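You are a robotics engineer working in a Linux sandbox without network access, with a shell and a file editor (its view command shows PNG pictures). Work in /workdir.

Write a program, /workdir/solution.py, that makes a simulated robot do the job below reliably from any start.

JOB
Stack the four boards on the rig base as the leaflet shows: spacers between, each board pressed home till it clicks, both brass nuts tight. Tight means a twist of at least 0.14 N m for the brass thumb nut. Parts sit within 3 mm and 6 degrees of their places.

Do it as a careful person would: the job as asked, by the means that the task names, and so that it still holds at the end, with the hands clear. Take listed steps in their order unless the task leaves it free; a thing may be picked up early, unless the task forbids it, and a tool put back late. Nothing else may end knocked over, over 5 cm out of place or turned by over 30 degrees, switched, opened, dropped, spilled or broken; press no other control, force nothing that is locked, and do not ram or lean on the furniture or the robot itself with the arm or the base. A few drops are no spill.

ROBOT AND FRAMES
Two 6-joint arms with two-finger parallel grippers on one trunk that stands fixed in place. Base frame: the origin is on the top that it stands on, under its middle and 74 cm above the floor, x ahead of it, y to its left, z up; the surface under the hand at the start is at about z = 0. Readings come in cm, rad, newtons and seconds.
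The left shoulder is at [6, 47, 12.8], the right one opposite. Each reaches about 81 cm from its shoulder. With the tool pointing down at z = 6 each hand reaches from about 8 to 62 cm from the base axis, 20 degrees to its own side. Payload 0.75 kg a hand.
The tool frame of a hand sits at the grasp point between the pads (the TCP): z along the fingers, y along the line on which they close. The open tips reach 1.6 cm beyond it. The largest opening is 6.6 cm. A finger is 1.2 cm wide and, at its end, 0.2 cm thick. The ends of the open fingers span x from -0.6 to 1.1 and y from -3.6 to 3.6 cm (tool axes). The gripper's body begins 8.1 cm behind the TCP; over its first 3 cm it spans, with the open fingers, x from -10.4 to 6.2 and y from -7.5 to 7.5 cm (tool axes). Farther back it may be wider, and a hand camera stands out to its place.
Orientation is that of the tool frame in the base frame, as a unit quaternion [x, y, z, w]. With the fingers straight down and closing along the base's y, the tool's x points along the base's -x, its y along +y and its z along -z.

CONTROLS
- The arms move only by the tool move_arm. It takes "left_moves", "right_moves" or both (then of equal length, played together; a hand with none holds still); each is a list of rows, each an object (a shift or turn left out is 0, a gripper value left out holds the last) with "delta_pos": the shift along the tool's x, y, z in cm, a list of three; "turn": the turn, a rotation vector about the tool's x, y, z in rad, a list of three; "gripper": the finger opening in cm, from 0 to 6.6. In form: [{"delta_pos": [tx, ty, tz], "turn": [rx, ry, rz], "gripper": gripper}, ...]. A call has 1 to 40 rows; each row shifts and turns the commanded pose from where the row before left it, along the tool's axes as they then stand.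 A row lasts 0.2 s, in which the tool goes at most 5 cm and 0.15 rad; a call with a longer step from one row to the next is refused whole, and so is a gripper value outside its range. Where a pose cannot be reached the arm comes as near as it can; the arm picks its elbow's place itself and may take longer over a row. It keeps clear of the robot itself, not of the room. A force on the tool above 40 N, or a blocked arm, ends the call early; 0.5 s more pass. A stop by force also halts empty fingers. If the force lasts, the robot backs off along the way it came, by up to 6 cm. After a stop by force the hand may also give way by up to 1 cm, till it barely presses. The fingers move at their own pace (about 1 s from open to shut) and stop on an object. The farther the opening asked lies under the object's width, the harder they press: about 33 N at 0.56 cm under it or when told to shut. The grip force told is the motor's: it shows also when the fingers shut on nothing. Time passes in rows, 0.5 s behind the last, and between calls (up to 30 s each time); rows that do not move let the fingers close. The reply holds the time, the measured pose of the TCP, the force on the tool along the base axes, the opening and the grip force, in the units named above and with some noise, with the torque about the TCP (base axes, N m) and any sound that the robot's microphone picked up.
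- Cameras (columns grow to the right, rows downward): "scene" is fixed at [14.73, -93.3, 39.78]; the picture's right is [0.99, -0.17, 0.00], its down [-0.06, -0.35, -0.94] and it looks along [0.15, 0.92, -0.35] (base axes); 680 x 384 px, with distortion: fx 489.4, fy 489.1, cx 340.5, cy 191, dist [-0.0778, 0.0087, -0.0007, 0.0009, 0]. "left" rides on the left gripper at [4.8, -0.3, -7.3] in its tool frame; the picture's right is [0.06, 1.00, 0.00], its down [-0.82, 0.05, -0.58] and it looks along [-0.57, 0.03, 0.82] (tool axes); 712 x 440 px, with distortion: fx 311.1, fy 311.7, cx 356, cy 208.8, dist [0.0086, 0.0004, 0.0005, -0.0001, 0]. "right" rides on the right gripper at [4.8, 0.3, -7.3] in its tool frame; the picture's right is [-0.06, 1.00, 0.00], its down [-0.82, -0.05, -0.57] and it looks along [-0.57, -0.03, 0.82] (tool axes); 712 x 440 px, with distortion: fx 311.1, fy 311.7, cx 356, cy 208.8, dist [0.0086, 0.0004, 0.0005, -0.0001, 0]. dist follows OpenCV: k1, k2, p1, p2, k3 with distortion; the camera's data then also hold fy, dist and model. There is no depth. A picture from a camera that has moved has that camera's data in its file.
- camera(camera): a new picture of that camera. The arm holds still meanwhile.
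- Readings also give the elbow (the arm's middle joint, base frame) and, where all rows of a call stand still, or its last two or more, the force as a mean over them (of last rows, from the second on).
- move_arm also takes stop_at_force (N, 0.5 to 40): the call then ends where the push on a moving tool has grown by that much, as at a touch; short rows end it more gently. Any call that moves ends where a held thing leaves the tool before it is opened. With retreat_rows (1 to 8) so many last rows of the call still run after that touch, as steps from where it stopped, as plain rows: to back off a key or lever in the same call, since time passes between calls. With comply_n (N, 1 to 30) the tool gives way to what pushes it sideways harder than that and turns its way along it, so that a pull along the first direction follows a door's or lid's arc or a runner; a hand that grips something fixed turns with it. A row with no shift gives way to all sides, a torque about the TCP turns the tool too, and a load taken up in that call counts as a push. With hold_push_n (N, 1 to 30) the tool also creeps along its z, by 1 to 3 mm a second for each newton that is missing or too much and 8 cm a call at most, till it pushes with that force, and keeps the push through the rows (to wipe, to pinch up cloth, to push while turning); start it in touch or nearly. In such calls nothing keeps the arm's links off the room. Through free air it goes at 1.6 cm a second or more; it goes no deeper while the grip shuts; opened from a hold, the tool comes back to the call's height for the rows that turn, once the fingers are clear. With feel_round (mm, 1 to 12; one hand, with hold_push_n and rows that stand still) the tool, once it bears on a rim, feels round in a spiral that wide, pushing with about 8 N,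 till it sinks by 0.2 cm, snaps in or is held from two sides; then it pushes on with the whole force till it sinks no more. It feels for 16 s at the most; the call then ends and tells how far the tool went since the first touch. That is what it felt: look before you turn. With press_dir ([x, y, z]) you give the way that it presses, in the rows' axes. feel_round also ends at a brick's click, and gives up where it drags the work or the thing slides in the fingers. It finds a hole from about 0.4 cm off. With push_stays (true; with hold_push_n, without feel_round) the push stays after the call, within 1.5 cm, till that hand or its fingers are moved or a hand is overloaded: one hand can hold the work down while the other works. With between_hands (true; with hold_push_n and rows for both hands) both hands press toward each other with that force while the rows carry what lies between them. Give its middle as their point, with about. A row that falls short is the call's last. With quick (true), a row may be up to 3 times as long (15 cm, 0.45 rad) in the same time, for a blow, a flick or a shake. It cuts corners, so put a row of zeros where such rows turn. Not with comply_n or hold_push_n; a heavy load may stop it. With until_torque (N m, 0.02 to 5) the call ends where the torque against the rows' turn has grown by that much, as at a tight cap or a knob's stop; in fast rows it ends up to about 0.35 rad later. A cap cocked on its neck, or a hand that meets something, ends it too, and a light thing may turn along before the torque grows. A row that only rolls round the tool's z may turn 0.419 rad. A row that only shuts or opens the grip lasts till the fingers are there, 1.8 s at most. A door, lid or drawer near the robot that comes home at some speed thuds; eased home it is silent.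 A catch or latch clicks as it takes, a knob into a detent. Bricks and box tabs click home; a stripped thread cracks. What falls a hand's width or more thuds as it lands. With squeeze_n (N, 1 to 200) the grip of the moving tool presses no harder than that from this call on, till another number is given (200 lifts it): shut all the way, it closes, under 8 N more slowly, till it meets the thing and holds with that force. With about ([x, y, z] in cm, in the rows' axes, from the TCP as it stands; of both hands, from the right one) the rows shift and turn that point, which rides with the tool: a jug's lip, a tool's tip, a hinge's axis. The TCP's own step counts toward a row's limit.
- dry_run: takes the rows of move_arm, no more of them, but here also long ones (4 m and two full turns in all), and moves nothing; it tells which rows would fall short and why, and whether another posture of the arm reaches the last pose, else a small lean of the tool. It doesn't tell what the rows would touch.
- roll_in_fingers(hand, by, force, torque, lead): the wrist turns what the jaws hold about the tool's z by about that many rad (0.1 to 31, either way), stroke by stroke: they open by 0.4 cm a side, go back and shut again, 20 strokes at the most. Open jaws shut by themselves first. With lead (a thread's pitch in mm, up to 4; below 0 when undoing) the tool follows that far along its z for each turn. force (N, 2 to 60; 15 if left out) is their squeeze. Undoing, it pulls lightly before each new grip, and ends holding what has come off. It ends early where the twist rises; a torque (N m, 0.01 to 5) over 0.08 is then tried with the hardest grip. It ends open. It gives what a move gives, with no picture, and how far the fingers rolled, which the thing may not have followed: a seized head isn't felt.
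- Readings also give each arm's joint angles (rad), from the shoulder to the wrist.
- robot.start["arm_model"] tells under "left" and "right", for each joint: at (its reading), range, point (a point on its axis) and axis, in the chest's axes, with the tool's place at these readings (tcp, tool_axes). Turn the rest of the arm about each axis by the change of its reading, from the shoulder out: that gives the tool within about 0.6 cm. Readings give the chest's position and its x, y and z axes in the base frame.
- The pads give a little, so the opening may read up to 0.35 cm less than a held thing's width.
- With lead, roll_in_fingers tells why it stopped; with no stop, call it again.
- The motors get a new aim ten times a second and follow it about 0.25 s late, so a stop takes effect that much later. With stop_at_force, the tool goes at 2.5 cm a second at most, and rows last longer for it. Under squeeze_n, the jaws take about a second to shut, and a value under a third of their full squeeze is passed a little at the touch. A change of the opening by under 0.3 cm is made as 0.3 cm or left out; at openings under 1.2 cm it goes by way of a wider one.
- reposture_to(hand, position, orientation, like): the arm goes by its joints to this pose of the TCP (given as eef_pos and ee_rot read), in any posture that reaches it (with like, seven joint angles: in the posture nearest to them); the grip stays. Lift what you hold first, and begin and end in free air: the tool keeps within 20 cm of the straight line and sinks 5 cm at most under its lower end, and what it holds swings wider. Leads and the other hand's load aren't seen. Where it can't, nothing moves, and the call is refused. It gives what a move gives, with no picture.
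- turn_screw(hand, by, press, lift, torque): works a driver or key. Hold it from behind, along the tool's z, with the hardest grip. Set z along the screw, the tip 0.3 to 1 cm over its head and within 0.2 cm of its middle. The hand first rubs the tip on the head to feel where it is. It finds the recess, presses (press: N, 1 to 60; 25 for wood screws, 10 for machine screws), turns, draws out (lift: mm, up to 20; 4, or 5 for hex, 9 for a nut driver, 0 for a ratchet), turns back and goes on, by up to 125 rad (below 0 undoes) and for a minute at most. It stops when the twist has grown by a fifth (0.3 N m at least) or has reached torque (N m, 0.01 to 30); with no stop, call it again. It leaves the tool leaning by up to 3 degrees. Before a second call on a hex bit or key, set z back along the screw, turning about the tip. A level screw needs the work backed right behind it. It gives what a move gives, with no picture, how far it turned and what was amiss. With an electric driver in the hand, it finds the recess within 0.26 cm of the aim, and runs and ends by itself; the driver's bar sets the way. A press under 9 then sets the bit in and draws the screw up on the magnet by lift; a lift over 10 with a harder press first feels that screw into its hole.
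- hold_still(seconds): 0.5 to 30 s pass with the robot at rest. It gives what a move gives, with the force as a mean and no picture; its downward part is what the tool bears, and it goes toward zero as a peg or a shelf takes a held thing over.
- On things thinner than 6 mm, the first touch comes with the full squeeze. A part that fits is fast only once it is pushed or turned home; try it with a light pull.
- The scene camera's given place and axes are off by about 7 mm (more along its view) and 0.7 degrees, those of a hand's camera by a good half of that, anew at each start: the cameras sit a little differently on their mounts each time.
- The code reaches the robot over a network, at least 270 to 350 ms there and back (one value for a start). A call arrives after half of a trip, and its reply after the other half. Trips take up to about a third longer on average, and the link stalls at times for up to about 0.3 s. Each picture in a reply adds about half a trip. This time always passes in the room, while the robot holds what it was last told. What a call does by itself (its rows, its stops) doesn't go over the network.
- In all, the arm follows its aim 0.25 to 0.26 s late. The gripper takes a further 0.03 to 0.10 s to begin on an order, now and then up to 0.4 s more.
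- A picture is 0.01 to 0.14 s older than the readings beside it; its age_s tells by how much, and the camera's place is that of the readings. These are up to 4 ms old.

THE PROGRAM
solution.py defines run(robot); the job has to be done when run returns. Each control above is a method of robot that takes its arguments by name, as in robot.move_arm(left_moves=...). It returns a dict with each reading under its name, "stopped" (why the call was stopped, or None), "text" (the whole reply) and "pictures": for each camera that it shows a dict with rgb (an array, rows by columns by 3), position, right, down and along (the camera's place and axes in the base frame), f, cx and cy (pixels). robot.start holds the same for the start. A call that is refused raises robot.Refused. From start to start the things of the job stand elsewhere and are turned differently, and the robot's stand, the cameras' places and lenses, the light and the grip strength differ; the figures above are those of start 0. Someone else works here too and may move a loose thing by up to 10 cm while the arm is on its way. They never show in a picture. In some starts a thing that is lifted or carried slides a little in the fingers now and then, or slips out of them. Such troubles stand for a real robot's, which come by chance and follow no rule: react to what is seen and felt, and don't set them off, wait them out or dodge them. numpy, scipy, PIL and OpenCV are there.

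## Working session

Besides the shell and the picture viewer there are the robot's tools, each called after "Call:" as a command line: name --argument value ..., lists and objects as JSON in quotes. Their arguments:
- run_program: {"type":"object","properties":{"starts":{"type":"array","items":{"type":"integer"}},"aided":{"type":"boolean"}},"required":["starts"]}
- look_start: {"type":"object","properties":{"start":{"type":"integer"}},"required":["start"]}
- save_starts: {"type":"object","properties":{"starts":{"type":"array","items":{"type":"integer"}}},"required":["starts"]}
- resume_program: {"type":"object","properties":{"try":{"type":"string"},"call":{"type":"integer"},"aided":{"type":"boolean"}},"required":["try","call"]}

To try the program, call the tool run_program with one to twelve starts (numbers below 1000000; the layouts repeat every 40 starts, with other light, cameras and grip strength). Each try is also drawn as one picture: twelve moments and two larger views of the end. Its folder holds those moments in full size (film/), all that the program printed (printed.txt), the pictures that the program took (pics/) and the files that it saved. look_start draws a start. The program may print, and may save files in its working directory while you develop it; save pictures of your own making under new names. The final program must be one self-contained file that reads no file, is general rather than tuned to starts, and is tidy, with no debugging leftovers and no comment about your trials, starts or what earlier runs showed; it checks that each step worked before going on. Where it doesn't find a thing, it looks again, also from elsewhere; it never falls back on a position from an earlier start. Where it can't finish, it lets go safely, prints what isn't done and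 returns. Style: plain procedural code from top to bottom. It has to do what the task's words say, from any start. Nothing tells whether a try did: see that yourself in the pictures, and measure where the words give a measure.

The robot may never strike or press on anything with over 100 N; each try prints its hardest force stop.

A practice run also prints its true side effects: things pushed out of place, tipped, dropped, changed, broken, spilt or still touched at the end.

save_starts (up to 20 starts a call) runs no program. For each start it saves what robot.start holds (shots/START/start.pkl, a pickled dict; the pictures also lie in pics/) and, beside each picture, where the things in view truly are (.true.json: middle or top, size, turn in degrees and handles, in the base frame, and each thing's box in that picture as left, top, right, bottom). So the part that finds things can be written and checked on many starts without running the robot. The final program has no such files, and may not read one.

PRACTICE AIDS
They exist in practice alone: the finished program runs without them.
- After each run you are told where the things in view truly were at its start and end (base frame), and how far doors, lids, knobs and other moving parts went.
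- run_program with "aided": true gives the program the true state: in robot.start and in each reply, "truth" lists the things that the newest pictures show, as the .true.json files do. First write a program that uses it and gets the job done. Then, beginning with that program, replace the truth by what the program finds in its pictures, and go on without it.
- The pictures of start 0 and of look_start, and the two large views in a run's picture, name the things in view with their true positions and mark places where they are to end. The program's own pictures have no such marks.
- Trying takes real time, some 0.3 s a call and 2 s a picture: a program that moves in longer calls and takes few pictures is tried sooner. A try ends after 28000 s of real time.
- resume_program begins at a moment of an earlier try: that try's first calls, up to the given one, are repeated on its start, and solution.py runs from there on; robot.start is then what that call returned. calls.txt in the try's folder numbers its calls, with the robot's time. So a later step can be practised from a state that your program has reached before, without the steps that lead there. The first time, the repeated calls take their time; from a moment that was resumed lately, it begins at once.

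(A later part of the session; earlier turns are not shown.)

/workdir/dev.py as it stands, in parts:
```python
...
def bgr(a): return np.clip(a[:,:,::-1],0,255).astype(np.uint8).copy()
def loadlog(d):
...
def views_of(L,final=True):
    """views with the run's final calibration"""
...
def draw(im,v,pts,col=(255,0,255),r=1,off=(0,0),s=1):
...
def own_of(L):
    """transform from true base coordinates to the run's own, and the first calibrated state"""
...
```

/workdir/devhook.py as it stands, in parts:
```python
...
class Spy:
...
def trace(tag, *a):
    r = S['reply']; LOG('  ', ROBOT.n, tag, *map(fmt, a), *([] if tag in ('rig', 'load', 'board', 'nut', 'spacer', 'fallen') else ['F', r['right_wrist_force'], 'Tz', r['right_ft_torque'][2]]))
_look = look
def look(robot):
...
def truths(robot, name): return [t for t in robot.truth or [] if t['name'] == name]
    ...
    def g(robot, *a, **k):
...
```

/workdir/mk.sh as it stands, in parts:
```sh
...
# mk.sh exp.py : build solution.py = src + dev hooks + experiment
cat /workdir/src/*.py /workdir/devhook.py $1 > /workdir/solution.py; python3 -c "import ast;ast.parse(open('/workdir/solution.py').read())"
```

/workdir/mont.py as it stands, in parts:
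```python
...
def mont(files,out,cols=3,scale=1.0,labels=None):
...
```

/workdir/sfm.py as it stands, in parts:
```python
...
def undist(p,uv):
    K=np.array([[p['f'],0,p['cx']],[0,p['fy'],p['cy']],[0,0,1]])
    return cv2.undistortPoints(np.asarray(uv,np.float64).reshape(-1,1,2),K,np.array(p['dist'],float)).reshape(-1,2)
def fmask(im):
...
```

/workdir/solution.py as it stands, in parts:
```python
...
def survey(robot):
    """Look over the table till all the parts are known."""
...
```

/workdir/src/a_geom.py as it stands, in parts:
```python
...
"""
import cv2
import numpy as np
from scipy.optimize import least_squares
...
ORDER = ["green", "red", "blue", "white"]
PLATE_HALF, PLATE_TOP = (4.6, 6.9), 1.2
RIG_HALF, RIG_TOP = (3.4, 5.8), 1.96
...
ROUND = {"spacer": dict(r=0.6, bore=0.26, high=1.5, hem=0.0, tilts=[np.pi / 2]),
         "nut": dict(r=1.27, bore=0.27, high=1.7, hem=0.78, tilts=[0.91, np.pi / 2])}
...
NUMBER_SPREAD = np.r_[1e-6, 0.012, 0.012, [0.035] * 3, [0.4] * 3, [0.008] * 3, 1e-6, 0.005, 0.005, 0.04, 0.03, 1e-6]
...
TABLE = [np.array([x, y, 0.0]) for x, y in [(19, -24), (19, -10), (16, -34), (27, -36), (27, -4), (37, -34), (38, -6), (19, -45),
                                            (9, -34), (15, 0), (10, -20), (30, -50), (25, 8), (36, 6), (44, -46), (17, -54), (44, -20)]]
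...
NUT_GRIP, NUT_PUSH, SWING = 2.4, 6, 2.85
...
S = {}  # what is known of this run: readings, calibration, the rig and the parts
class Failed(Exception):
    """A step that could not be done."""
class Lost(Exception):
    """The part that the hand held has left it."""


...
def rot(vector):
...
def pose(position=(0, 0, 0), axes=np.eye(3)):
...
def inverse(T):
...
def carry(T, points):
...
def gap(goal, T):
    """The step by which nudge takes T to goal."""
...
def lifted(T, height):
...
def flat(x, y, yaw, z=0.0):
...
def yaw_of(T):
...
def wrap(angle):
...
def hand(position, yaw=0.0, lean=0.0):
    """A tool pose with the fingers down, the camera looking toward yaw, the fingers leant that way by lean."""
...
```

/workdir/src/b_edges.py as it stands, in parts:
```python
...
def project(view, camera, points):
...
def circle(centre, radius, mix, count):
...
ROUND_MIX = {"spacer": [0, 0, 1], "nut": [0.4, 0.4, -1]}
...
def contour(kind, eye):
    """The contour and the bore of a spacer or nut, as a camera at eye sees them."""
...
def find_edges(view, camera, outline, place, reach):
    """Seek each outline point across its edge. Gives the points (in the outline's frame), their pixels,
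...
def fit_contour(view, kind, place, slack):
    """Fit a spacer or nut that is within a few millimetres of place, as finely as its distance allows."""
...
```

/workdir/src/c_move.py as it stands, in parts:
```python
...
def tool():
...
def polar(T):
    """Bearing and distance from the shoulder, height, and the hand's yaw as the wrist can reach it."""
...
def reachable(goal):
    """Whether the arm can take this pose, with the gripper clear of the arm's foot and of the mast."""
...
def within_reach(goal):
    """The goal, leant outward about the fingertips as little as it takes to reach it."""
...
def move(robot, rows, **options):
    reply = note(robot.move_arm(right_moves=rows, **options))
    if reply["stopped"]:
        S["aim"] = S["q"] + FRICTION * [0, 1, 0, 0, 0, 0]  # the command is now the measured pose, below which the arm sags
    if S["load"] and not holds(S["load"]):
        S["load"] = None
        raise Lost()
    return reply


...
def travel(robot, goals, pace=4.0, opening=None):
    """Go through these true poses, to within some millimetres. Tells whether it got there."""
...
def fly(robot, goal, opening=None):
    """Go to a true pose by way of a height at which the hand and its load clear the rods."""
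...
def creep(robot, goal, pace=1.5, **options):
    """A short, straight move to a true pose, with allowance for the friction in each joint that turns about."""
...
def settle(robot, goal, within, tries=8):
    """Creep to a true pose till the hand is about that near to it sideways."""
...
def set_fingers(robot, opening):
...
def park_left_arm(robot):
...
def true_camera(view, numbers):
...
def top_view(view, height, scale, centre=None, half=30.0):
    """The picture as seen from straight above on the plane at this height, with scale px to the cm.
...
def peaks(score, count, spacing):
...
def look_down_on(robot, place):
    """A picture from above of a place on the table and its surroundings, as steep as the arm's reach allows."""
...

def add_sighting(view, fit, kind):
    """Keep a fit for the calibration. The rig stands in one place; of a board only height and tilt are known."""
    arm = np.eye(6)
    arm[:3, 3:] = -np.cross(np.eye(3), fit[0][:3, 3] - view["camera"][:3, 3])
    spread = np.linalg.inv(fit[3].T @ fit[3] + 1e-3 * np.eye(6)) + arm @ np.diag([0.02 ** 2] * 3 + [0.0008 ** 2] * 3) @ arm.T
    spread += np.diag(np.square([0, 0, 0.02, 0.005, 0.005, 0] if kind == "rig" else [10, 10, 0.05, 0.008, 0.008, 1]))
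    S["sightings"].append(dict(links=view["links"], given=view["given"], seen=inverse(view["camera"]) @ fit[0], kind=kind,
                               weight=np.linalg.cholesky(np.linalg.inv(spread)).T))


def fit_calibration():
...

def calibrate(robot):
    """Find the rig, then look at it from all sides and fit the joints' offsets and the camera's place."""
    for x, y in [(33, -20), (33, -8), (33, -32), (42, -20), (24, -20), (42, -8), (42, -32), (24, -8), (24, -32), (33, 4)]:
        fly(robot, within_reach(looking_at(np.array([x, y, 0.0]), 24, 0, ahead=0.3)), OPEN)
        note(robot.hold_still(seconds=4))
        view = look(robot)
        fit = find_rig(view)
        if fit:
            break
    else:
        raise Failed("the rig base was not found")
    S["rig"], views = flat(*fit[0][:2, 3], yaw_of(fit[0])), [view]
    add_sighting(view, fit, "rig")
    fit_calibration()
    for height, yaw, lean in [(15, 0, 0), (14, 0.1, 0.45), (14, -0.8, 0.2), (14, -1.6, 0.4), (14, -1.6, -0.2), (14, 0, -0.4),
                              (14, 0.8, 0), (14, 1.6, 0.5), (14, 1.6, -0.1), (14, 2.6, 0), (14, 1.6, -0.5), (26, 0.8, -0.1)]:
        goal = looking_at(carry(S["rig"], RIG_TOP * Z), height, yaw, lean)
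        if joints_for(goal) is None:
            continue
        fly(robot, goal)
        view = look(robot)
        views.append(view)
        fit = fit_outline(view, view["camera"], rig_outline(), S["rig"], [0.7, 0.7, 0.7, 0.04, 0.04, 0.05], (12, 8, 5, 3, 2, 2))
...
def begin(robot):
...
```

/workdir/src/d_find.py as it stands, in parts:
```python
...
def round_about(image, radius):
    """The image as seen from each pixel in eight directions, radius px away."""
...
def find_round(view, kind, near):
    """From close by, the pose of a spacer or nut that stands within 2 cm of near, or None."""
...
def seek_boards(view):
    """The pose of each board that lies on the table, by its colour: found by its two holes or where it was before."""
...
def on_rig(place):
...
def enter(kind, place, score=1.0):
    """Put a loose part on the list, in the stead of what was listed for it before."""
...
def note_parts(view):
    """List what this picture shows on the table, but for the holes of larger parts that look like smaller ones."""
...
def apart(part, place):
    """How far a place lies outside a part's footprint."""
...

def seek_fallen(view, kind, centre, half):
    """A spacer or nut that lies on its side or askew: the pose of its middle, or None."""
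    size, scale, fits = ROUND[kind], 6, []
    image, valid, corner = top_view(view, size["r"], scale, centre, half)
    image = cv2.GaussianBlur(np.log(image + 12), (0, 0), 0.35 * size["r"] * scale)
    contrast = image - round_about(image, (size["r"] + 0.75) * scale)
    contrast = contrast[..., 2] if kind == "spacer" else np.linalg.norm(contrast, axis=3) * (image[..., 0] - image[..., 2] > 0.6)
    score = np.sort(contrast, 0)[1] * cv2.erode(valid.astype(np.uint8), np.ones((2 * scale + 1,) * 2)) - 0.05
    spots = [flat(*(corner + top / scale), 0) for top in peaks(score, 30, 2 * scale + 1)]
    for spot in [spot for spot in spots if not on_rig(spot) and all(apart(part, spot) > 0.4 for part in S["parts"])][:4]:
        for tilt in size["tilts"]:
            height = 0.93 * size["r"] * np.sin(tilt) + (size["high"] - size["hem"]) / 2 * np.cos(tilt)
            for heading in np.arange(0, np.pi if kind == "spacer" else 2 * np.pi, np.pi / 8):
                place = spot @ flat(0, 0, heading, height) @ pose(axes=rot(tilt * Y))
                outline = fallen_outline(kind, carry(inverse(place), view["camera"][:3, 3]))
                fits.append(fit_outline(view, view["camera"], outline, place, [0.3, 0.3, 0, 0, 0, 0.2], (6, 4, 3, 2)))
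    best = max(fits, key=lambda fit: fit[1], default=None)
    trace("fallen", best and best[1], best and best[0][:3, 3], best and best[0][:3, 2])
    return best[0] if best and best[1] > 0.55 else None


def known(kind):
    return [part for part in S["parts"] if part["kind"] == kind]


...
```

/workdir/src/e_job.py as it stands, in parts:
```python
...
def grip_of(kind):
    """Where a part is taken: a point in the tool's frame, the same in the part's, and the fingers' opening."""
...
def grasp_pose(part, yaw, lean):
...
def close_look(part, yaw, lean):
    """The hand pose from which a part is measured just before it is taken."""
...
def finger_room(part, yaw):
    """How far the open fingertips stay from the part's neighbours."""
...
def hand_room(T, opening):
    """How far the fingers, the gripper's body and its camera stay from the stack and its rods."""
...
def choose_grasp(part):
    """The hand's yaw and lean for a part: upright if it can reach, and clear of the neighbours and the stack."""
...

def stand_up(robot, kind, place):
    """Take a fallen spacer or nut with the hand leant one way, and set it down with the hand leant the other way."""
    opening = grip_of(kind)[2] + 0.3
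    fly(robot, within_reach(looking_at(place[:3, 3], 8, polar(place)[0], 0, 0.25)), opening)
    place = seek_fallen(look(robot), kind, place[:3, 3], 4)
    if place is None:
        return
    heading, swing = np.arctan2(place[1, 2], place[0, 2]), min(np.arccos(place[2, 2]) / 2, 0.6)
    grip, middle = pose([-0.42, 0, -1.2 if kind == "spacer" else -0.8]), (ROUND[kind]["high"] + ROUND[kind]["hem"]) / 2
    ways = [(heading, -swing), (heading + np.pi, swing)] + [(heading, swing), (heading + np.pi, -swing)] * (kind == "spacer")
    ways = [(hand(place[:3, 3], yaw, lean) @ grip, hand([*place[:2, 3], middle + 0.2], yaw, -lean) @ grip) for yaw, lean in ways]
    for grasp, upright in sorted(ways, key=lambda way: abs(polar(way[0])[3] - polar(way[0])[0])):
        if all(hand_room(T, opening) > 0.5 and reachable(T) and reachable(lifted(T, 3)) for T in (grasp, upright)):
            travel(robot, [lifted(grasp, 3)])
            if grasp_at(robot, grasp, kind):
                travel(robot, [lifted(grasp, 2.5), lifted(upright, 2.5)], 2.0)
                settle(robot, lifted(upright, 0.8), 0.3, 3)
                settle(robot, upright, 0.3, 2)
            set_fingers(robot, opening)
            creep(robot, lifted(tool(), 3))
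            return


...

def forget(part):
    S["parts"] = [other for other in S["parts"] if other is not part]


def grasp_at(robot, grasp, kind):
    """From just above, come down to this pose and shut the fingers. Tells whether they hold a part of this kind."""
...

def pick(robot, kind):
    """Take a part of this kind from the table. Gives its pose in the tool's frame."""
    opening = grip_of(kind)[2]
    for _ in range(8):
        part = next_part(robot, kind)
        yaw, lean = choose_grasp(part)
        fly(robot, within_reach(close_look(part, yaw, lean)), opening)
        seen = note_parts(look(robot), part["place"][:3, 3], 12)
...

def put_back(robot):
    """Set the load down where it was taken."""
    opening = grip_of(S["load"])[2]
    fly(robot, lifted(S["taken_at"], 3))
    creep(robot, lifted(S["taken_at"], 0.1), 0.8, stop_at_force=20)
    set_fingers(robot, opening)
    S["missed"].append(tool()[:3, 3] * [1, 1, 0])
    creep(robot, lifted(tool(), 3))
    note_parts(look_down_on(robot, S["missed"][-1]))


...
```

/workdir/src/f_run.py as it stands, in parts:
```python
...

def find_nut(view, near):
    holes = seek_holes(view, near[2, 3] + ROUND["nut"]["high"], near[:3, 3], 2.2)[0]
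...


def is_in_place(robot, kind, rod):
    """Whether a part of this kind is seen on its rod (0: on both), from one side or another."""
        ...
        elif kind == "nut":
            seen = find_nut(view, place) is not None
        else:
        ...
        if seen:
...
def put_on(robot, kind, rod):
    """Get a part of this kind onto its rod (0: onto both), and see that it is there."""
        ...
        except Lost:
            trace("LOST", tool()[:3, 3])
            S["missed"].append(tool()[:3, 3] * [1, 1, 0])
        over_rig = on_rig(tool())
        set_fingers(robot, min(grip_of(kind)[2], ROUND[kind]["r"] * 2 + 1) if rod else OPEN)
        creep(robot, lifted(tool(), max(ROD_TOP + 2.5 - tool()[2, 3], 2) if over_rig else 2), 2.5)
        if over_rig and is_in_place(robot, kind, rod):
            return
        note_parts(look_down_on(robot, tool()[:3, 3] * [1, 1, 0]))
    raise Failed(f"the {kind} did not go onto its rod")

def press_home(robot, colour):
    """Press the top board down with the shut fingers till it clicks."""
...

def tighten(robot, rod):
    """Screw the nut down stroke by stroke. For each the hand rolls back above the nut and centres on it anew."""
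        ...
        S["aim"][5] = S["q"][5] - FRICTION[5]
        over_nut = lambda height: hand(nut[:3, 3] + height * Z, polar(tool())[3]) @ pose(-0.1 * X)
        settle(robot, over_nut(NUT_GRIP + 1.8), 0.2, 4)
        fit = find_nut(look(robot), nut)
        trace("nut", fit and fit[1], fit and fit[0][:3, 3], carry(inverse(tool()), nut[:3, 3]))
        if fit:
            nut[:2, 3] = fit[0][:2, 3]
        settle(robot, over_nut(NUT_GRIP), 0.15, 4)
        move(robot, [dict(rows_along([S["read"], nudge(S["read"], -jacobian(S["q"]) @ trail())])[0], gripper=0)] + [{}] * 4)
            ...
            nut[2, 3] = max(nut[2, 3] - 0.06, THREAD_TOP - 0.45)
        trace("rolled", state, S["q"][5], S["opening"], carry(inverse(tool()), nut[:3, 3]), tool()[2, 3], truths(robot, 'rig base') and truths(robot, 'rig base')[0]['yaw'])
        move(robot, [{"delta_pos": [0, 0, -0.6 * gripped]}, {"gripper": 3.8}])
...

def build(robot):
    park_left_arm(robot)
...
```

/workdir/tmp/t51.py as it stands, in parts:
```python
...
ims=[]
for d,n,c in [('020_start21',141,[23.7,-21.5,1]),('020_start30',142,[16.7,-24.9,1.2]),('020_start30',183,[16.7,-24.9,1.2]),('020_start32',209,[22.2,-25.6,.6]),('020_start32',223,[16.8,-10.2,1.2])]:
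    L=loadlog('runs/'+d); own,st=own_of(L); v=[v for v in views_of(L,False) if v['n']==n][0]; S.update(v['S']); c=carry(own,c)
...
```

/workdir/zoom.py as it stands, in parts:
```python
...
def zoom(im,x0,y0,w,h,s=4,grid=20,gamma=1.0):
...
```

View /workdir/tmp/o.png

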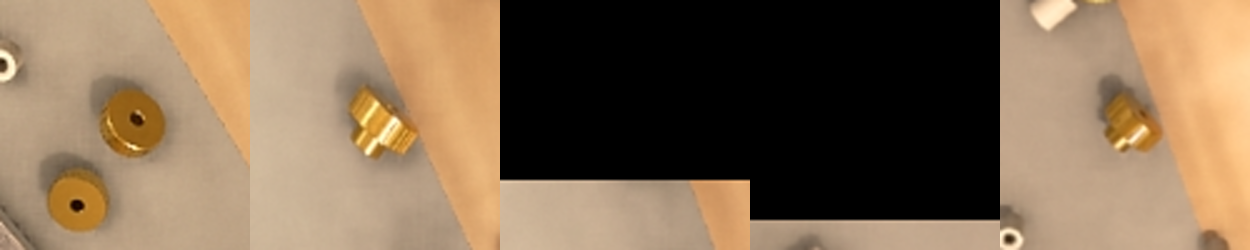

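```bash
cd /workdir; cat > tmp/t52.py <<'EOF'
import sys; sys.path.insert(0,'/workdir')
from dev import *
import dev
dev.trace=lambda *a:0
out={}
for d in sorted(glob.glob('runs/020_*')):
    L=loadlog(d); own,st=own_of(L); calls={e[1]:e for e in L if e[0]=='call'}
    for v in views_of(L,False):
        S.update(v['S']); g=v['tool'][:3,3]
        if not S['calibrated'] or S['load'] or g[2]<13 or v['tag'] in('is_in_place','tighten','hover'): continue
        for kind,nm in (('spacer','spacer'),('nut','brass')):
            for t in calls[v['n']][4]['truth']:
                if nm in t['name'] and t['centre'][2]<2 and 8<t['tilt']<170:
                    c=carry(own,t['centre']); size,scale=ROUND[kind],6
                    image, valid, corner = top_view(v, size["r"], scale, None, 22)
                    ok=cv2.erode(valid.astype(np.uint8), np.ones((2 * scale + 1,) * 2)); ij=np.round((c[:2]-corner)*scale).astype(int)
                    if ij.min()<0 or ij.max()>=len(ok) or not ok[tuple(ij)]: continue
                    im = cv2.GaussianBlur(np.log(image + 12), (0, 0), 0.35 * size["r"] * scale)
                    con, golden = im - round_about(im, (size["r"] + 0.75) * scale), im[..., 0] - im[..., 2]
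                    if kind=='nut':
                        var={'norm1':np.sort(np.linalg.norm(con,axis=3),0)[1]*(golden>.6),'gold1':np.sort(con[...,0]-con[...,2],0)[1],'gold3':np.sort(con[...,0]-con[...,2],0)[3],'goldm':(con[...,0]-con[...,2]).mean(0),'mix1':np.sort(con@[.4,.6,-1],0)[1],'mixm':(con@[.4,.6,-1]).mean(0),'RM1':np.sort(con@ROUND_MIX[kind],0)[1],'RM2':np.sort(con@ROUND_MIX[kind],0)[2]}
                    else: var={'RM1':np.sort(con[...,2],0)[1]*(golden<.55),'RM2':np.sort(con[...,2],0)[2]}
                    for k,s in var.items():
                        P=[corner+top/scale for top in peaks(s*ok-.05,60,2*scale+1)]
                        P=[p for p in P if not on_rig(flat(*p,0)) and all(apart(q,flat(*p,0))>.4 for q in S['parts'] if np.linalg.norm(q['place'][:2,3]-c[:2])>1)]
                        D=[np.linalg.norm(p-c[:2]) for p in P]; i=int(np.argmin(D)); out.setdefault((kind,k),[]).append((i,D[i]))
for k,x in out.items():
    x=np.array(x); print(k,len(x),'rank',np.percentile(x[:,0],[50,80,90,100]),'dist',np.percentile(x[:,1],[50,80,90,97,100]))
EOF
python3 tmp/t52.py
```

```text
('spacer', 'RM1') 34 rank [0. 2. 2. 7.] dist [0.2  0.33 0.46 0.61 0.63]
('spacer', 'RM2') 34 rank [1.  3.4 6.  6. ] dist [0.21 0.29 0.32 0.38 0.38]
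('nut', 'norm1') 41 rank [0. 1. 1. 2.] dist [0.38 0.61 0.81 1.05 1.05]
('nut', 'gold1') 41 rank [0. 0. 1. 1.] dist [0.31 0.41 0.45 0.5  0.6 ]
('nut', 'gold3') 41 rank [0. 0. 1. 1.] dist [0.29 0.37 0.44 0.51 0.56]
('nut', 'goldm') 41 rank [0. 1. 1. 3.] dist [0.31 0.39 0.4  0.43 0.5 ]
('nut', 'mix1') 41 rank [0. 0. 1. 1.] dist [0.29 0.4  0.45 0.49 0.6 ]
('nut', 'mixm') 41 rank [0. 0. 1. 1.] dist [0.29 0.39 0.4  0.43 0.5 ]
('nut', 'RM1') 41 rank [0. 0. 1. 1.] dist [0.35 0.41 0.45 0.49 0.6 ]
('nut', 'RM2') 41 rank [0. 0. 1. 1.] dist [0.34 0.44 0.49 0.59 0.61]
```

```bash
cd /workdir; python3 - <<'EOF'
p='src/d_find.py'; s=open(p).read()
a=s.index('def seek_fallen'); b=s.index('def known')
s=s[:a]+'''def fit_fallen(view, kind, spot):
    """The pose of the middle of a spacer or nut that lies at this spot, and the share of its contour that fits."""
    size, fits = ROUND[kind], []
    middle = pose((size["high"] + size["hem"]) / 2 * Z)
    for tilt in size["tilts"]:
        height = 0.93 * size["r"] * np.sin(tilt) + (size["high"] - size["hem"]) / 2 * np.cos(tilt)
        for heading in np.arange(0, np.pi if kind == "spacer" else 2 * np.pi, np.pi / 8):
            place = spot @ flat(0, 0, heading, height) @ pose(axes=rot(tilt * Y)) @ inverse(middle)
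            for _ in range(2):
                place, share, _, _ = fit_contour(view, kind, place, [0.3, 0.3, 0, 0, 0, 0.2])
            fits.append((place @ middle, share))
    return max(fits, key=lambda fit: fit[1])


def seek_fallen(view, kind):
    """Spacers or nuts that lie on their side or askew on the bare table: (pose of its middle, score) of each."""
    radius, scale, found = ROUND[kind]["r"], 6, []
    image, valid, corner = top_view(view, radius, scale, half=22)
    image = cv2.GaussianBlur(np.log(image + 12), (0, 0), 0.35 * radius * scale)
    contrast = np.sort((image - round_about(image, (radius + 0.75) * scale)) @ ROUND_MIX[kind], 0)[:3].mean(0)
    unlike_table = np.linalg.norm(image - np.median(image[valid], 0), axis=2)
    contrast *= np.sort(round_about(unlike_table, (radius + 1.2) * scale), 0)[5] < 0.7
    contrast *= cv2.erode(valid.astype(np.uint8), np.ones((2 * scale + 1,) * 2))
    for top in peaks(contrast - 0.08, 30, 2 * scale + 1):
        spot = flat(*(corner + top / scale), 0)
        if len(found) < 6 and not on_rig(spot) and all(apart(part, spot) > 0.4 for part in S["parts"]):
            place, share = fit_fallen(view, kind, spot)
            found.append((place, share * min(1, contrast[tuple(top)] / 0.2)))
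    return [fit for fit in found if fit[1] > 0.4]


'''+s[b:]
open(p,'w').write(s)

p='src/e_job.py'; s=open(p).read()
a=s.index('def stand_up'); b=s.index('def forget')
s=s[:a]+'''def way_to_stand(kind, place, opening):
    """The hand's poses to take a fallen spacer or nut, leant one way, and to set it down, leant the other way."""
    heading, tilt = np.arctan2(place[1, 2], place[0, 2]), np.arccos(place[2, 2])
    grip = pose([-0.42, 0, -1.2 if kind == "spacer" else -0.8])
    standing = [*place[:2, 3], (ROUND[kind]["high"] + ROUND[kind]["hem"]) / 2 + 0.2]
    ways = [(heading, 1), (heading + np.pi, -1)] + [(heading, -1), (heading + np.pi, 1)] * (kind == "spacer")
    for lean in (min(tilt / 2, 0.6), 0.25):
        for turn in (0, 1, -1, 2, -2, 3):
            for yaw, way in ways:
                poses = hand(place[:3, 3], yaw, -way * lean) @ grip, hand(standing, yaw + turn, way * min(tilt - lean, 0.68)) @ grip
                if all(hand_room(T, opening) > 0.5 and reachable(T) and reachable(lifted(T, 3)) for T in poses):
                    return poses
    return None


def stand_up(robot, kind, spot):
    """Set the spacer or nut that lies at this spot on its end again."""
    opening = grip_of(kind)[2] + 0.5
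    for _ in range(4):
        view = look_down_on(robot, spot)
        note_parts(view)
        near = [fit for fit in seek_fallen(view, kind) if np.linalg.norm(fit[0][:3, 3] - spot) < 4 and not known(kind)]
        trace("fallen", [(f[0][:3, 3], f[0][:3, 2], round(f[1], 2)) for f in near])
        poses = near and way_to_stand(kind, max(near, key=lambda fit: fit[1])[0], opening)
        if not poses:
            return
        grasp, upright = poses
        fly(robot, lifted(grasp, 3), opening)
        if grasp_at(robot, grasp, kind):
            travel(robot, [lifted(grasp, 2.5), lifted(upright, 2.5)], 2.0)
            settle(robot, lifted(upright, 0.8), 0.3, 3)
            settle(robot, upright, 0.3, 2)
        set_fingers(robot, opening)
        creep(robot, lifted(tool(), 3))
        spot = grasp[:3, 3]


def next_part(robot, kind):
    """The part of this kind to take next. If none is known, seek it: first where parts went missing."""
    fallen = []
    for places, least in ((S["missed"][::-1], 0.75), (TABLE, 0.4)):
        for place in places:
            if not known(kind):
                view = look_down_on(robot, place)
                note_parts(view)
                fallen += seek_fallen(view, kind) if kind in ROUND and not known(kind) else []
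        for place, score in sorted(fallen, key=lambda fit: -fit[1])[:5]:
            if score > least and not known(kind):
                stand_up(robot, kind, place[:3, 3])
    if not known(kind):
        raise Failed(f"no {kind} was found")
    boards = [part for part in S["parts"] if part["kind"] in ORDER]
    return min(known(kind), key=lambda part: (part["score"] < 0.4, min([apart(board, part["place"]) for board in boards], default=0)))


'''+s[b:]
a=s.index('def pick('); b=s.index('def put_back')
s=s[:a]+'''def seek_again(robot, place):
    """Look from above at a place where a part went missing or may have been upset."""
    S["missed"].append(place[:3, 3] * [1, 1, 0])
    note_parts(look_down_on(robot, S["missed"][-1]))


def pick(robot, kind):
    """Take a part of this kind from the table. Gives its pose in the tool's frame."""
    opening = grip_of(kind)[2]
    for _ in range(8):
        part = next_part(robot, kind)
        yaw, lean = choose_grasp(part)
        fly(robot, within_reach(close_look(part, yaw, lean)), opening)
        view = look(robot)
        place = find_round(view, kind, part["place"]) if kind in ROUND else seek_boards(view).get(kind)
        forget(part)
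        if place is not None and apart(part, place) < 0.6:
            part = enter(kind, place)
            if finger_room(part, yaw) < min(0.3, finger_room(part, choose_grasp(part)[0]) - 0.2):
                continue
            forget(part)
            if kind in ORDER:
                yaw = min(yaw_of(place) + np.array([1, -1]) * np.pi / 2, key=lambda other: abs(wrap(other - yaw)))
            if grasp_at(robot, grasp_pose(part, yaw, lean), kind):
                S["load"], S["taken_at"] = kind, tool()
                held = inverse(tool()) @ (flat(*place[:2, 3], yaw) if kind in ROUND else place)
                held[1, 3] = 0
                creep(robot, lifted(tool(), 2.5))
                return held
            set_fingers(robot, opening)
            creep(robot, lifted(tool(), 2.5))
        trace("MISSED", kind)
        seek_again(robot, part["place"])
    raise Failed(f"the {kind} could not be picked up")


'''+s[b:]
a=s.index('def put_back')
s=s[:a]+'''def put_back(robot):
    """Set the load down where it was taken."""
    opening = grip_of(S["load"])[2]
    fly(robot, lifted(S["taken_at"], 3))
    creep(robot, lifted(S["taken_at"], 0.1), 0.8, stop_at_force=20)
    set_fingers(robot, opening)
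    creep(robot, lifted(tool(), 3))
    seek_again(robot, S["taken_at"])
'''
open(p,'w').write(s)

p='src/f_run.py'; s=open(p).read()
a=s.index('def find_nut'); b=s.index('def is_in_place')
s=s[:a]+s[b:]
s=s.replace('seen = find_nut(view, place) is not None','seen = find_round(view, kind, place) is not None')
s=s.replace('''        fit = find_nut(look(robot), nut)
        trace("nut", fit and fit[1], fit and fit[0][:3, 3], carry(inverse(tool()), nut[:3, 3]))
        if fit:
            nut[:2, 3] = fit[0][:2, 3]
''','''        seen = find_round(look(robot), "nut", nut)
        nut = nut if seen is None else seen
''')
s=s.replace('''            trace("LOST", tool()[:3, 3])
            S["missed"].append(tool()[:3, 3] * [1, 1, 0])
        over_rig = on_rig(tool())
''','''            trace("LOST", tool()[:3, 3])
        over_rig = on_rig(tool())
''')
s=s.replace('''        if over_rig and is_in_place(robot, kind, rod):
            return
        note_parts(look_down_on(robot, tool()[:3, 3] * [1, 1, 0]))
''','''        if over_rig and is_in_place(robot, kind, rod):
            return
        seek_again(robot, let_go)
''')
s=s.replace('''        over_rig = on_rig(tool())
''','''        let_go = tool()
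        over_rig = on_rig(let_go)
''')
open(p,'w').write(s)

p='devhook.py'; s=open(p).read()
s=s.replace("('rig', 'load', 'board', 'nut', 'spacer', 'fallen')","('rig', 'load', 'board', 'round', 'spacer', 'fallen')")
open(p,'w').write(s)
EOF
grep -n "find_nut\|fallen_outline\|\"fit\"\|fit=" src/*.py; cat tmp/stat.py
cat > tmp/t53.py <<'EOF'
import sys,glob; sys.path.insert(0,'/workdir')
from dev import *
import dev
dev.trace=lambda *a:0
from multiprocessing import Pool
def one(d):
    L=loadlog(d); V=views_of(L,final=False); calls={e[1]:e for e in L if e[0]=='call'}; out=[]; own,st=own_of(L); nn=0
    for v in V:
        S.update(v['S']); g=v['tool'][:3,3]
        if not S['calibrated'] or S['load'] or g[2]<13 or v['tag'] in('is_in_place','tighten','hover'): continue
        note_parts(v)
        for k,(kind,nm) in enumerate((('spacer','spacer'),('nut','brass'))):
            T=[t for t in calls[v['n']][4]['truth'] if nm in t['name'] and t['centre'][2]<2 and 8<t['tilt']<170]
            if not T: continue
            t0=time.time(); F=seek_fallen(v,kind); t0=time.time()-t0
            for t in T:
                c=carry(own,t['centre']); m=[f for f in F if np.linalg.norm(c[:2]-f[0][:2,3])<1]
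                w=m and way_to_stand(kind,m[0][0],grip_of(kind)[2]+.5)
                if np.linalg.norm(c[:2]-g[:2])<4: print(d[5:],v['n'],kind,t['tilt'],t['yaw'],[(round(f[1],2),round(np.degrees(np.arccos(f[0][2,2]))),round(np.degrees(np.arctan2(f[0][1,2],f[0][0,2])))) for f in m],'others',[round(f[1],2) for f in F if not any(f is x for x in m)],'way',bool(w),round(t0,1))
    return out
with Pool(2) as p: p.map(one,sorted(glob.glob('runs/020_*')),1)
EOF
time python3 tmp/t53.py | sed 's/np.float64//g'
```

```text
import sys,glob,re,numpy as np,collections
C=collections.Counter(); AL=collections.defaultdict(list)
for f in sorted(glob.glob('runs/%s/trace.txt'%sys.argv[1])):
    kind=None; n0=0; odd=[]
    for l in open(f):
        w=l.split()
        if len(w)<2: continue
        if w[1]=='put_on': kind='board' if w[2] not in('spacer','nut') else w[2]; C[kind,'n']+=1
        if w[1] in('aligned','felt','further','PUT','LOST','stand_up'): C[kind,w[1]]+=1
        if w[1] in('PUT','LOST','stand_up') or w[1]=='felt' and kind=='board': odd.append(w[0]+':'+w[1]+':'+kind)
        if w[1]=='aligned':
            v=np.array(re.search(r'\[(.*?)\]',l).group(1).split(),float); AL[kind].append(np.hypot(*v[:2]))
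        if w[1]=='pressed': C['press',w[2],w[3],w[4]]+=1
        if w[1]=='board' and float(w[2])<.7: odd.append(w[0]+':board '+w[2])
        if w[1]=='spacer' and int(w[2])<9: odd.append(w[0]+':spacer '+w[2])
        if w[0]=='!' and not re.search('sank|torque grew|snap',l): odd.append(w[1]+':'+' '.join(w[3:14]))
    print(f.split('/')[1],odd)
print(sorted(C.items())); print({k:np.percentile(v,[50,90,100]).round(1) for k,v in AL.items()})
020_start11 78 spacer 90 0.0 [((0.71), 90, 90)] others [] way True 0.2
020_start11 104 nut 52 -102.0 [((0.98), 52, -161)] others [] way True 0.8
020_start11 152 nut 52 -58.0 [((1.0), 52, -60)] others [] way True 0.7
020_start11 156 nut 52 -58.0 [((0.98), 52, -58)] others [] way True 0.7
020_start11 160 nut 52 -58.0 [((1.0), 52, -54)] others [] way True 0.7
020_start2 77 spacer 90 178.0 [((0.64), 90, 87)] others [] way True 0.4
020_start2 106 nut 90 -93.0 [] others [] way False 1.0
020_start2 110 nut 90 -93.0 [((0.46), 90, 86)] others [] way True 0.7
020_start2 114 nut 90 -93.0 [((0.52), 52, -9)] others [] way True 1.0
020_start2 132 nut 90 -93.0 [((0.57), 52, -3)] others [] way True 0.7
020_start2 146 nut 52 119.0 [((1.0), 52, -59)] others [(0.48)] way True 1.3
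020_start2 146 nut 90 -93.0 [((0.48), 52, -5)] others [(1.0)] way True 1.3
020_start2 161 nut 90 -93.0 [((0.41), 52, 8)] others [] way True 0.7
020_start30 90 spacer 90 -127.0 [((0.93), 90, 144)] others [] way True 0.7
020_start30 94 spacer 90 -127.0 [((0.98), 90, 142)] others [] way True 0.5
020_start30 113 spacer 90 -127.0 [((0.95), 90, 143)] others [] way True 0.7
020_start30 142 nut 90 -155.0 [((0.62), 90, -149)] others [] way True 1.2
020_start30 199 nut 52 26.0 [((1.0), 52, -95)] others [] way True 1.2
real	1m34.767s
user	2m48.534s
sys	0m2.833s
```

```bash
cd /workdir; cat > tmp/t54.py <<'EOF'
import sys; sys.path.insert(0,'/workdir')
from dev import *
import dev
dev.trace=lambda *a:0
ims=[]
for d,ns in [('020_start2',(106,110,114,161)),('020_start30',(142,)),('020_start32',(223,263))]:
    L=loadlog('runs/'+d); own,st=own_of(L); calls={e[1]:e for e in L if e[0]=='call'}
    for v in views_of(L,False):
        if v['n'] not in ns: continue
        S.update(v['S']); t=[t for t in calls[v['n']][4]['truth'] if 'brass' in t['name'] and t['tilt']==90][0]; c=carry(own,t['centre'])
        u=project(v,v['camera'],c); w=60; o=(int(u[0])-w//2,int(u[1])-w//2)
        z=cv2.resize(zoom(bgr(v['rgb']),*o,w,w,4,0),(240,240)); z2=z.copy()
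        ROUND['nut']['tilts']=[np.pi/2]; p,sh=fit_fallen(v,'nut',flat(c[0],c[1],0)); p=p@pose(-1.24*Z)
        O=contour('nut',carry(inverse(p),v['camera'][:3,3]))
        draw(z2,v,carry(p,O[:,:3]),(255,0,0),1.2,np.array(o),4)
        pts,found,_,_=find_edges(v,v['camera'],O,p,2)
        for f in found: cv2.circle(z2,tuple(((f-o+.5)*4).astype(int)),2,(0,0,255),-1)
        cv2.putText(z2,'%.2f'%sh,(2,12),0,.5,(255,0,255),1); ims.append(np.vstack([z,z2]))
mont(ims,'tmp/o.png',7,1,labels=[' ']*99)
EOF
python3 tmp/t54.py
```

```text
(no output)
```

View /workdir/tmp/o.png

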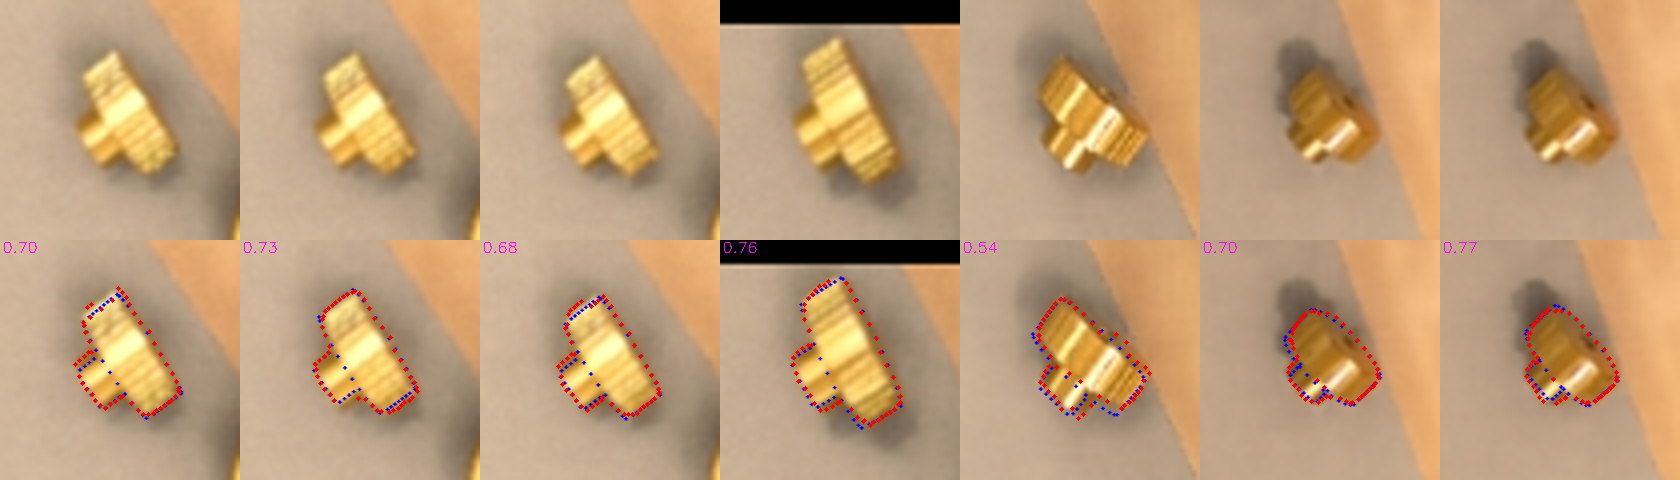

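```bash
cd /workdir; python3 - <<'EOF'
p='src/d_find.py'; s=open(p).read()
a=s.index('def fit_fallen'); b=s.index('def seek_fallen')
s=s[:a]+'''def fit_fallen(view, kind, spot):
    """The pose of the middle of a spacer or nut that lies at this spot, and the share of its contour that fits."""
    size, fits = ROUND[kind], []
    middle = pose((size["high"] + size["hem"]) / 2 * Z)
    for tilt, heading, shift in product(size["tilts"], np.arange(16) * np.pi / 8, (0, 0.4, 0.8)):
        height = 0.93 * size["r"] * np.sin(tilt) + (size["high"] - size["hem"]) / 2 * np.cos(tilt)
        place = spot @ flat(0, 0, heading, height) @ pose(shift * size["r"] * X, rot(tilt * Y)) @ inverse(middle)
        for _ in range(2):
            place, share, _, _ = fit_contour(view, kind, place, [0.3, 0.3, 0, 0, 0, 0.2])
        fits.append((place @ middle, share))
    return max(fits, key=lambda fit: fit[1])


'''+s[b:]
s=s.replace('if len(found) < 6 and','if len(found) < 4 and')
open(p,'w').write(s)
p='src/a_geom.py'; s=open(p).read()
s=s.replace('import cv2\n','from itertools import product\n\nimport cv2\n')
open(p,'w').write(s)
p='src/e_job.py'; s=open(p).read()
s=s.replace('''    for lean in (min(tilt / 2, 0.6), 0.25):
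        for turn in (0, 1, -1, 2, -2, 3):
            for yaw, way in ways:
                poses = hand(place[:3, 3], yaw, -way * lean) @ grip, hand(standing, yaw + turn, way * min(tilt - lean, 0.68)) @ grip
                if all(hand_room(T, opening) > 0.5 and reachable(T) and reachable(lifted(T, 3)) for T in poses):
                    return poses
''','''    for lean, turn, (yaw, way) in product((min(tilt / 2, 0.6), 0.25), (0, 1, -1, 2, -2, 3), ways):
        poses = hand(place[:3, 3], yaw, -way * lean) @ grip, hand(standing, yaw + turn, way * min(tilt - lean, 0.68)) @ grip
        if all(hand_room(T, opening) > 0.5 and reachable(T) and reachable(lifted(T, 3)) for T in poses):
            return poses
''')
open(p,'w').write(s)
EOF
time python3 tmp/t53.py | sed 's/np.float64//g'
```

```text
020_start18 97 spacer 90 -75.0 [((0.71), 90, 15)] others [(0.72), (0.63), (0.43)] way True 3.9
020_start18 130 nut 52 -95.0 [((0.98), 52, 176)] others [] way True 1.9
020_start18 134 nut 52 -95.0 [((1.0), 52, 172)] others [] way True 1.9
020_start18 138 nut 52 -95.0 [((1.0), 52, 170)] others [] way True 1.9
020_start18 188 nut 52 -71.0 [((0.93), 52, -11)] others [(1.0)] way True 3.7
020_start18 192 nut 52 -71.0 [((0.93), 52, -10)] others [(1.0)] way True 3.7
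020_start18 196 nut 52 -71.0 [((0.93), 52, -11)] others [(1.0)] way True 3.8
020_start21 73 spacer 90 106.0 [((0.88), 90, 108)] others [] way True 2.2
020_start21 85 spacer 90 9.0 [((0.98), 90, 102)] others [] way True 2.1
020_start21 89 spacer 90 9.0 [((0.93), 90, 104)] others [] way True 2.2
020_start21 103 nut 52 -157.0 [((1.0), 52, -158)] others [] way True 4.1
020_start21 107 nut 52 -157.0 [((1.0), 52, -157)] others [] way True 4.0
020_start21 111 nut 52 -157.0 [((1.0), 52, -158)] others [] way True 4.6
020_start32 154 spacer 90 4.0 [((0.98), 90, 96)] others [] way True 2.9
020_start32 158 spacer 90 4.0 [((0.95), 90, 95)] others [] way True 3.9
020_start32 162 spacer 90 4.0 [((0.93), 90, 97)] others [] way True 3.9
020_start32 197 nut 90 -66.0 [((0.7), 90, -156)] others [] way True 3.7
020_start32 209 spacer 90 -73.0 [((0.95), 90, 17)] others [] way True 2.0
020_start32 213 spacer 90 -73.0 [((0.9), 90, 19)] others [] way True 1.0
020_start32 217 spacer 90 -73.0 [((0.95), 90, 18)] others [] way True 1.0
020_start32 223 spacer 90 -73.0 [((0.83), 90, 17)] others [(0.52)] way True 4.2
020_start32 227 spacer 90 -73.0 [((0.79), 90, 17)] others [(0.53)] way True 3.0
020_start32 231 spacer 90 -73.0 [((0.81), 90, 14)] others [(0.46)] way True 3.0
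020_start32 243 spacer 90 -73.0 [((0.81), 90, 15)] others [(0.56)] way True 3.0
020_start32 243 nut 52 -141.0 [((1.0), 52, -50)] others [(0.75)] way True 3.8
020_start32 259 spacer 90 -75.0 [((0.81), 90, 16)] others [(0.56), (0.51)] way True 3.9
020_start32 263 spacer 90 -75.0 [((0.83), 90, 14)] others [(0.57)] way True 2.8
020_start11 78 spacer 90 0.0 [((0.71), 90, 90)] others [] way True 1.0
020_start11 104 nut 52 -102.0 [((0.98), 52, -161)] others [] way True 1.9
020_start11 152 nut 52 -58.0 [((1.0), 52, -60)] others [] way True 2.0
020_start11 156 nut 52 -58.0 [((1.0), 52, -49)] others [] way True 1.9
020_start11 160 nut 52 -58.0 [((1.0), 52, -55)] others [] way True 1.9
020_start2 77 spacer 90 178.0 [((0.71), 90, 87)] others [] way True 1.9
020_start2 106 nut 90 -93.0 [((0.71), 90, 178)] others [] way True 1.8
020_start2 110 nut 90 -93.0 [((0.5), 90, 87)] others [] way True 1.8
020_start2 114 nut 90 -93.0 [((0.71), 90, 178)] others [] way True 2.6
020_start2 132 nut 90 -93.0 [((0.77), 90, 176)] others [] way True 1.9
020_start2 146 nut 52 119.0 [((1.0), 52, -59)] others [(0.71)] way True 3.7
020_start2 146 nut 90 -93.0 [((0.71), 90, 177)] others [(1.0)] way True 3.7
020_start2 161 nut 90 -93.0 [((0.47), 52, -170)] others [] way True 1.7
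020_start30 90 spacer 90 -127.0 [((0.93), 90, 144)] others [] way True 3.9
020_start30 94 spacer 90 -127.0 [((0.98), 90, 142)] others [] way True 3.0
020_start30 113 spacer 90 -127.0 [((0.95), 90, 143)] others [] way True 3.9
020_start30 142 nut 90 -155.0 [((0.62), 90, -149)] others [] way True 3.1
020_start30 199 nut 52 26.0 [((1.0), 52, -98)] others [] way True 3.1
real	3m14.547s
user	5m22.042s
sys	0m2.957s
```

```bash
cd /workdir; python3 - <<'EOF'
p='src/e_job.py'; s=open(p).read()
s=s.replace('''        near = [fit for fit in seek_fallen(view, kind) if np.linalg.norm(fit[0][:3, 3] - spot) < 4 and not known(kind)]
''','''        fallen = [] if known(kind) else seek_fallen(view, kind)
        near = [(place, score) for place, score in fallen if score > 0.52 and np.linalg.norm(place[:3, 3] - spot) < 4]
''')
open(p,'w').write(s)

p='src/c_move.py'; s=open(p).read()
a=s.index('def add_sighting'); b=s.index('def calibrate')
s=s[:a]+'''def add_sighting(view, fit):
    """Add a fit of the rig to the calibration, which is chosen so that all pictures show the rig in one place."""
    lever = np.eye(6)
    lever[:3, 3:] = -np.cross(np.eye(3), fit[0][:3, 3] - view["camera"][:3, 3])
    spread = np.linalg.inv(fit[3].T @ fit[3] + 1e-3 * np.eye(6)) + lever @ np.diag([0.02 ** 2] * 3 + [0.0008 ** 2] * 3) @ lever.T
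    spread += np.diag(np.square([0, 0, 0.02, 0.005, 0.005, 0]))
    S["sightings"].append((view, inverse(view["camera"]) @ fit[0], np.linalg.cholesky(np.linalg.inv(spread)).T))

    def misses(unknowns):
        numbers, rig = unknowns[:18], flat(*unknowns[18:])
        rows = [weight @ gap(true_camera(shot, numbers) @ seen, rig) for shot, seen, weight in S["sightings"]]
        return np.concatenate([numbers / NUMBER_SPREAD] + rows)

    start = np.r_[S["numbers"], S["rig"][:2, 3], yaw_of(S["rig"])]
    best = least_squares(misses, start, loss="soft_l1", x_scale=np.r_[NUMBER_SPREAD, 0.3, 0.3, 0.02], max_nfev=15).x
    S["numbers"], S["rig"] = best[:18], flat(*best[18:])
    trace("calibration", len(S["sightings"]), np.sqrt(np.mean(misses(best)[18:] ** 2)), np.abs(misses(best)[18:]).max())


'''+s[b:]
s=s.replace('''    add_sighting(view, fit, "rig")
    fit_calibration()
''','''    add_sighting(view, fit)
''').replace('''            add_sighting(view, fit, "rig")
            fit_calibration()
''','''            add_sighting(view, fit)
''')
open(p,'w').write(s)

p='src/f_run.py'; s=open(p).read()
a=s.index('def build')
s=s[:a]+'''# ---------------------------------------------------------------- the job

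def build(robot, steps):
    """Do the steps in their order, and strike each off the list once it is done."""
    park_left_arm(robot)
    for view in calibrate(robot):
        note_parts(view)
    survey(robot)
    while steps:
        kind, rod = steps[0]
        S["clicks"] = 0
        put_on(robot, kind, rod)
        if kind in ORDER:
            S["level"] += 1
            press_home(robot, kind)
        elif kind == "nut":
            tighten(robot, rod)
        steps.pop(0)


def withdraw(robot):
    """Set down whatever the hand still holds, and take the hand away from the work."""
    if S["load"]:
        put_back(robot)
    set_fingers(robot, max(S["opening"], 3.8))
    fly(robot, hand([26, -36, 25]))


def run(robot):
    begin(robot)
    steps = [step for colour in ORDER for step in (("spacer", -1), ("spacer", 1), (colour, 0))] + [("nut", -1), ("nut", 1)]
    try:
        build(robot, steps)
        print("The four boards are stacked and clicked home, and both nuts are tight.")
    except (Failed, robot.Refused) as trouble:
        print(f"Stopped, because {trouble}. Not done:", ", ".join(f"{kind} {RODS[rod]}" for kind, rod in steps))
    try:
        withdraw(robot)
    except (Failed, Lost, robot.Refused) as trouble:
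        print("The hand could not be taken clear:", trouble)
'''
s=s.replace('''        over_nut = lambda height: hand(nut[:3, 3] + height * Z, polar(tool())[3]) @ pose(-0.1 * X)
        settle(robot, over_nut(NUT_GRIP + 1.8), 0.2, 4)
''','''        settle(robot, over(nut, NUT_GRIP + 1.8), 0.2, 4)
''').replace('over_nut(NUT_GRIP)','over(nut, NUT_GRIP)')
s=s.replace('''def tighten(robot, rod):''','''def over(nut, height):
    """The hand pose at this height above a nut, at the wrist's present yaw."""
    return hand(nut[:3, 3] + height * Z, polar(tool())[3]) @ pose(-0.1 * X)


def tighten(robot, rod):''')
s=s.replace(''', tool()[2, 3], truths(robot, 'rig base') and truths(robot, 'rig base')[0]['yaw'])''',''', tool()[2, 3], [t['yaw'] for t in truths(robot, 'rig base')])''')
open(p,'w').write(s)

p='src/a_geom.py'; s=open(p).read()
s=s.replace('''PLATE_HALF, PLATE_TOP''','''RODS = {-1: "on the right rod", 1: "on the left rod", 0: "board"}
PLATE_HALF, PLATE_TOP''',1)
s=s.replace('''    """The part that the hand held has left it."""''','''    """The part that the hand held has left it."""''')
open(p,'w').write(s)
p='src/c_move.py'; s=open(p).read()
s=s.replace('raise Lost()','raise Lost("a part left the fingers")')
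open(p,'w').write(s)
p='devhook.py'; s=open(p).read()
s=s.replace("'spacer', 'fallen')","'spacer', 'fallen', 'calibration')")
open(p,'w').write(s)
p='tmp/stat.py'; s=open(p).read()
s=s.replace("if w[1] in('PUT','LOST','stand_up')","if w[1] in('PUT','LOST','stand_up','MISSED')").replace("        if w[1]=='spacer' and","        if w[1]=='round' and float(w[2])<.6: odd.append(w[0]+':round '+w[2])\n        if w[1]=='spacer' and")
open(p,'w').write(s)
EOF
./mk.sh exp/none.py; python3 -m pyflakes solution.py 2>&1 | head
```

```text
python3.13: No module named pyflakes
```

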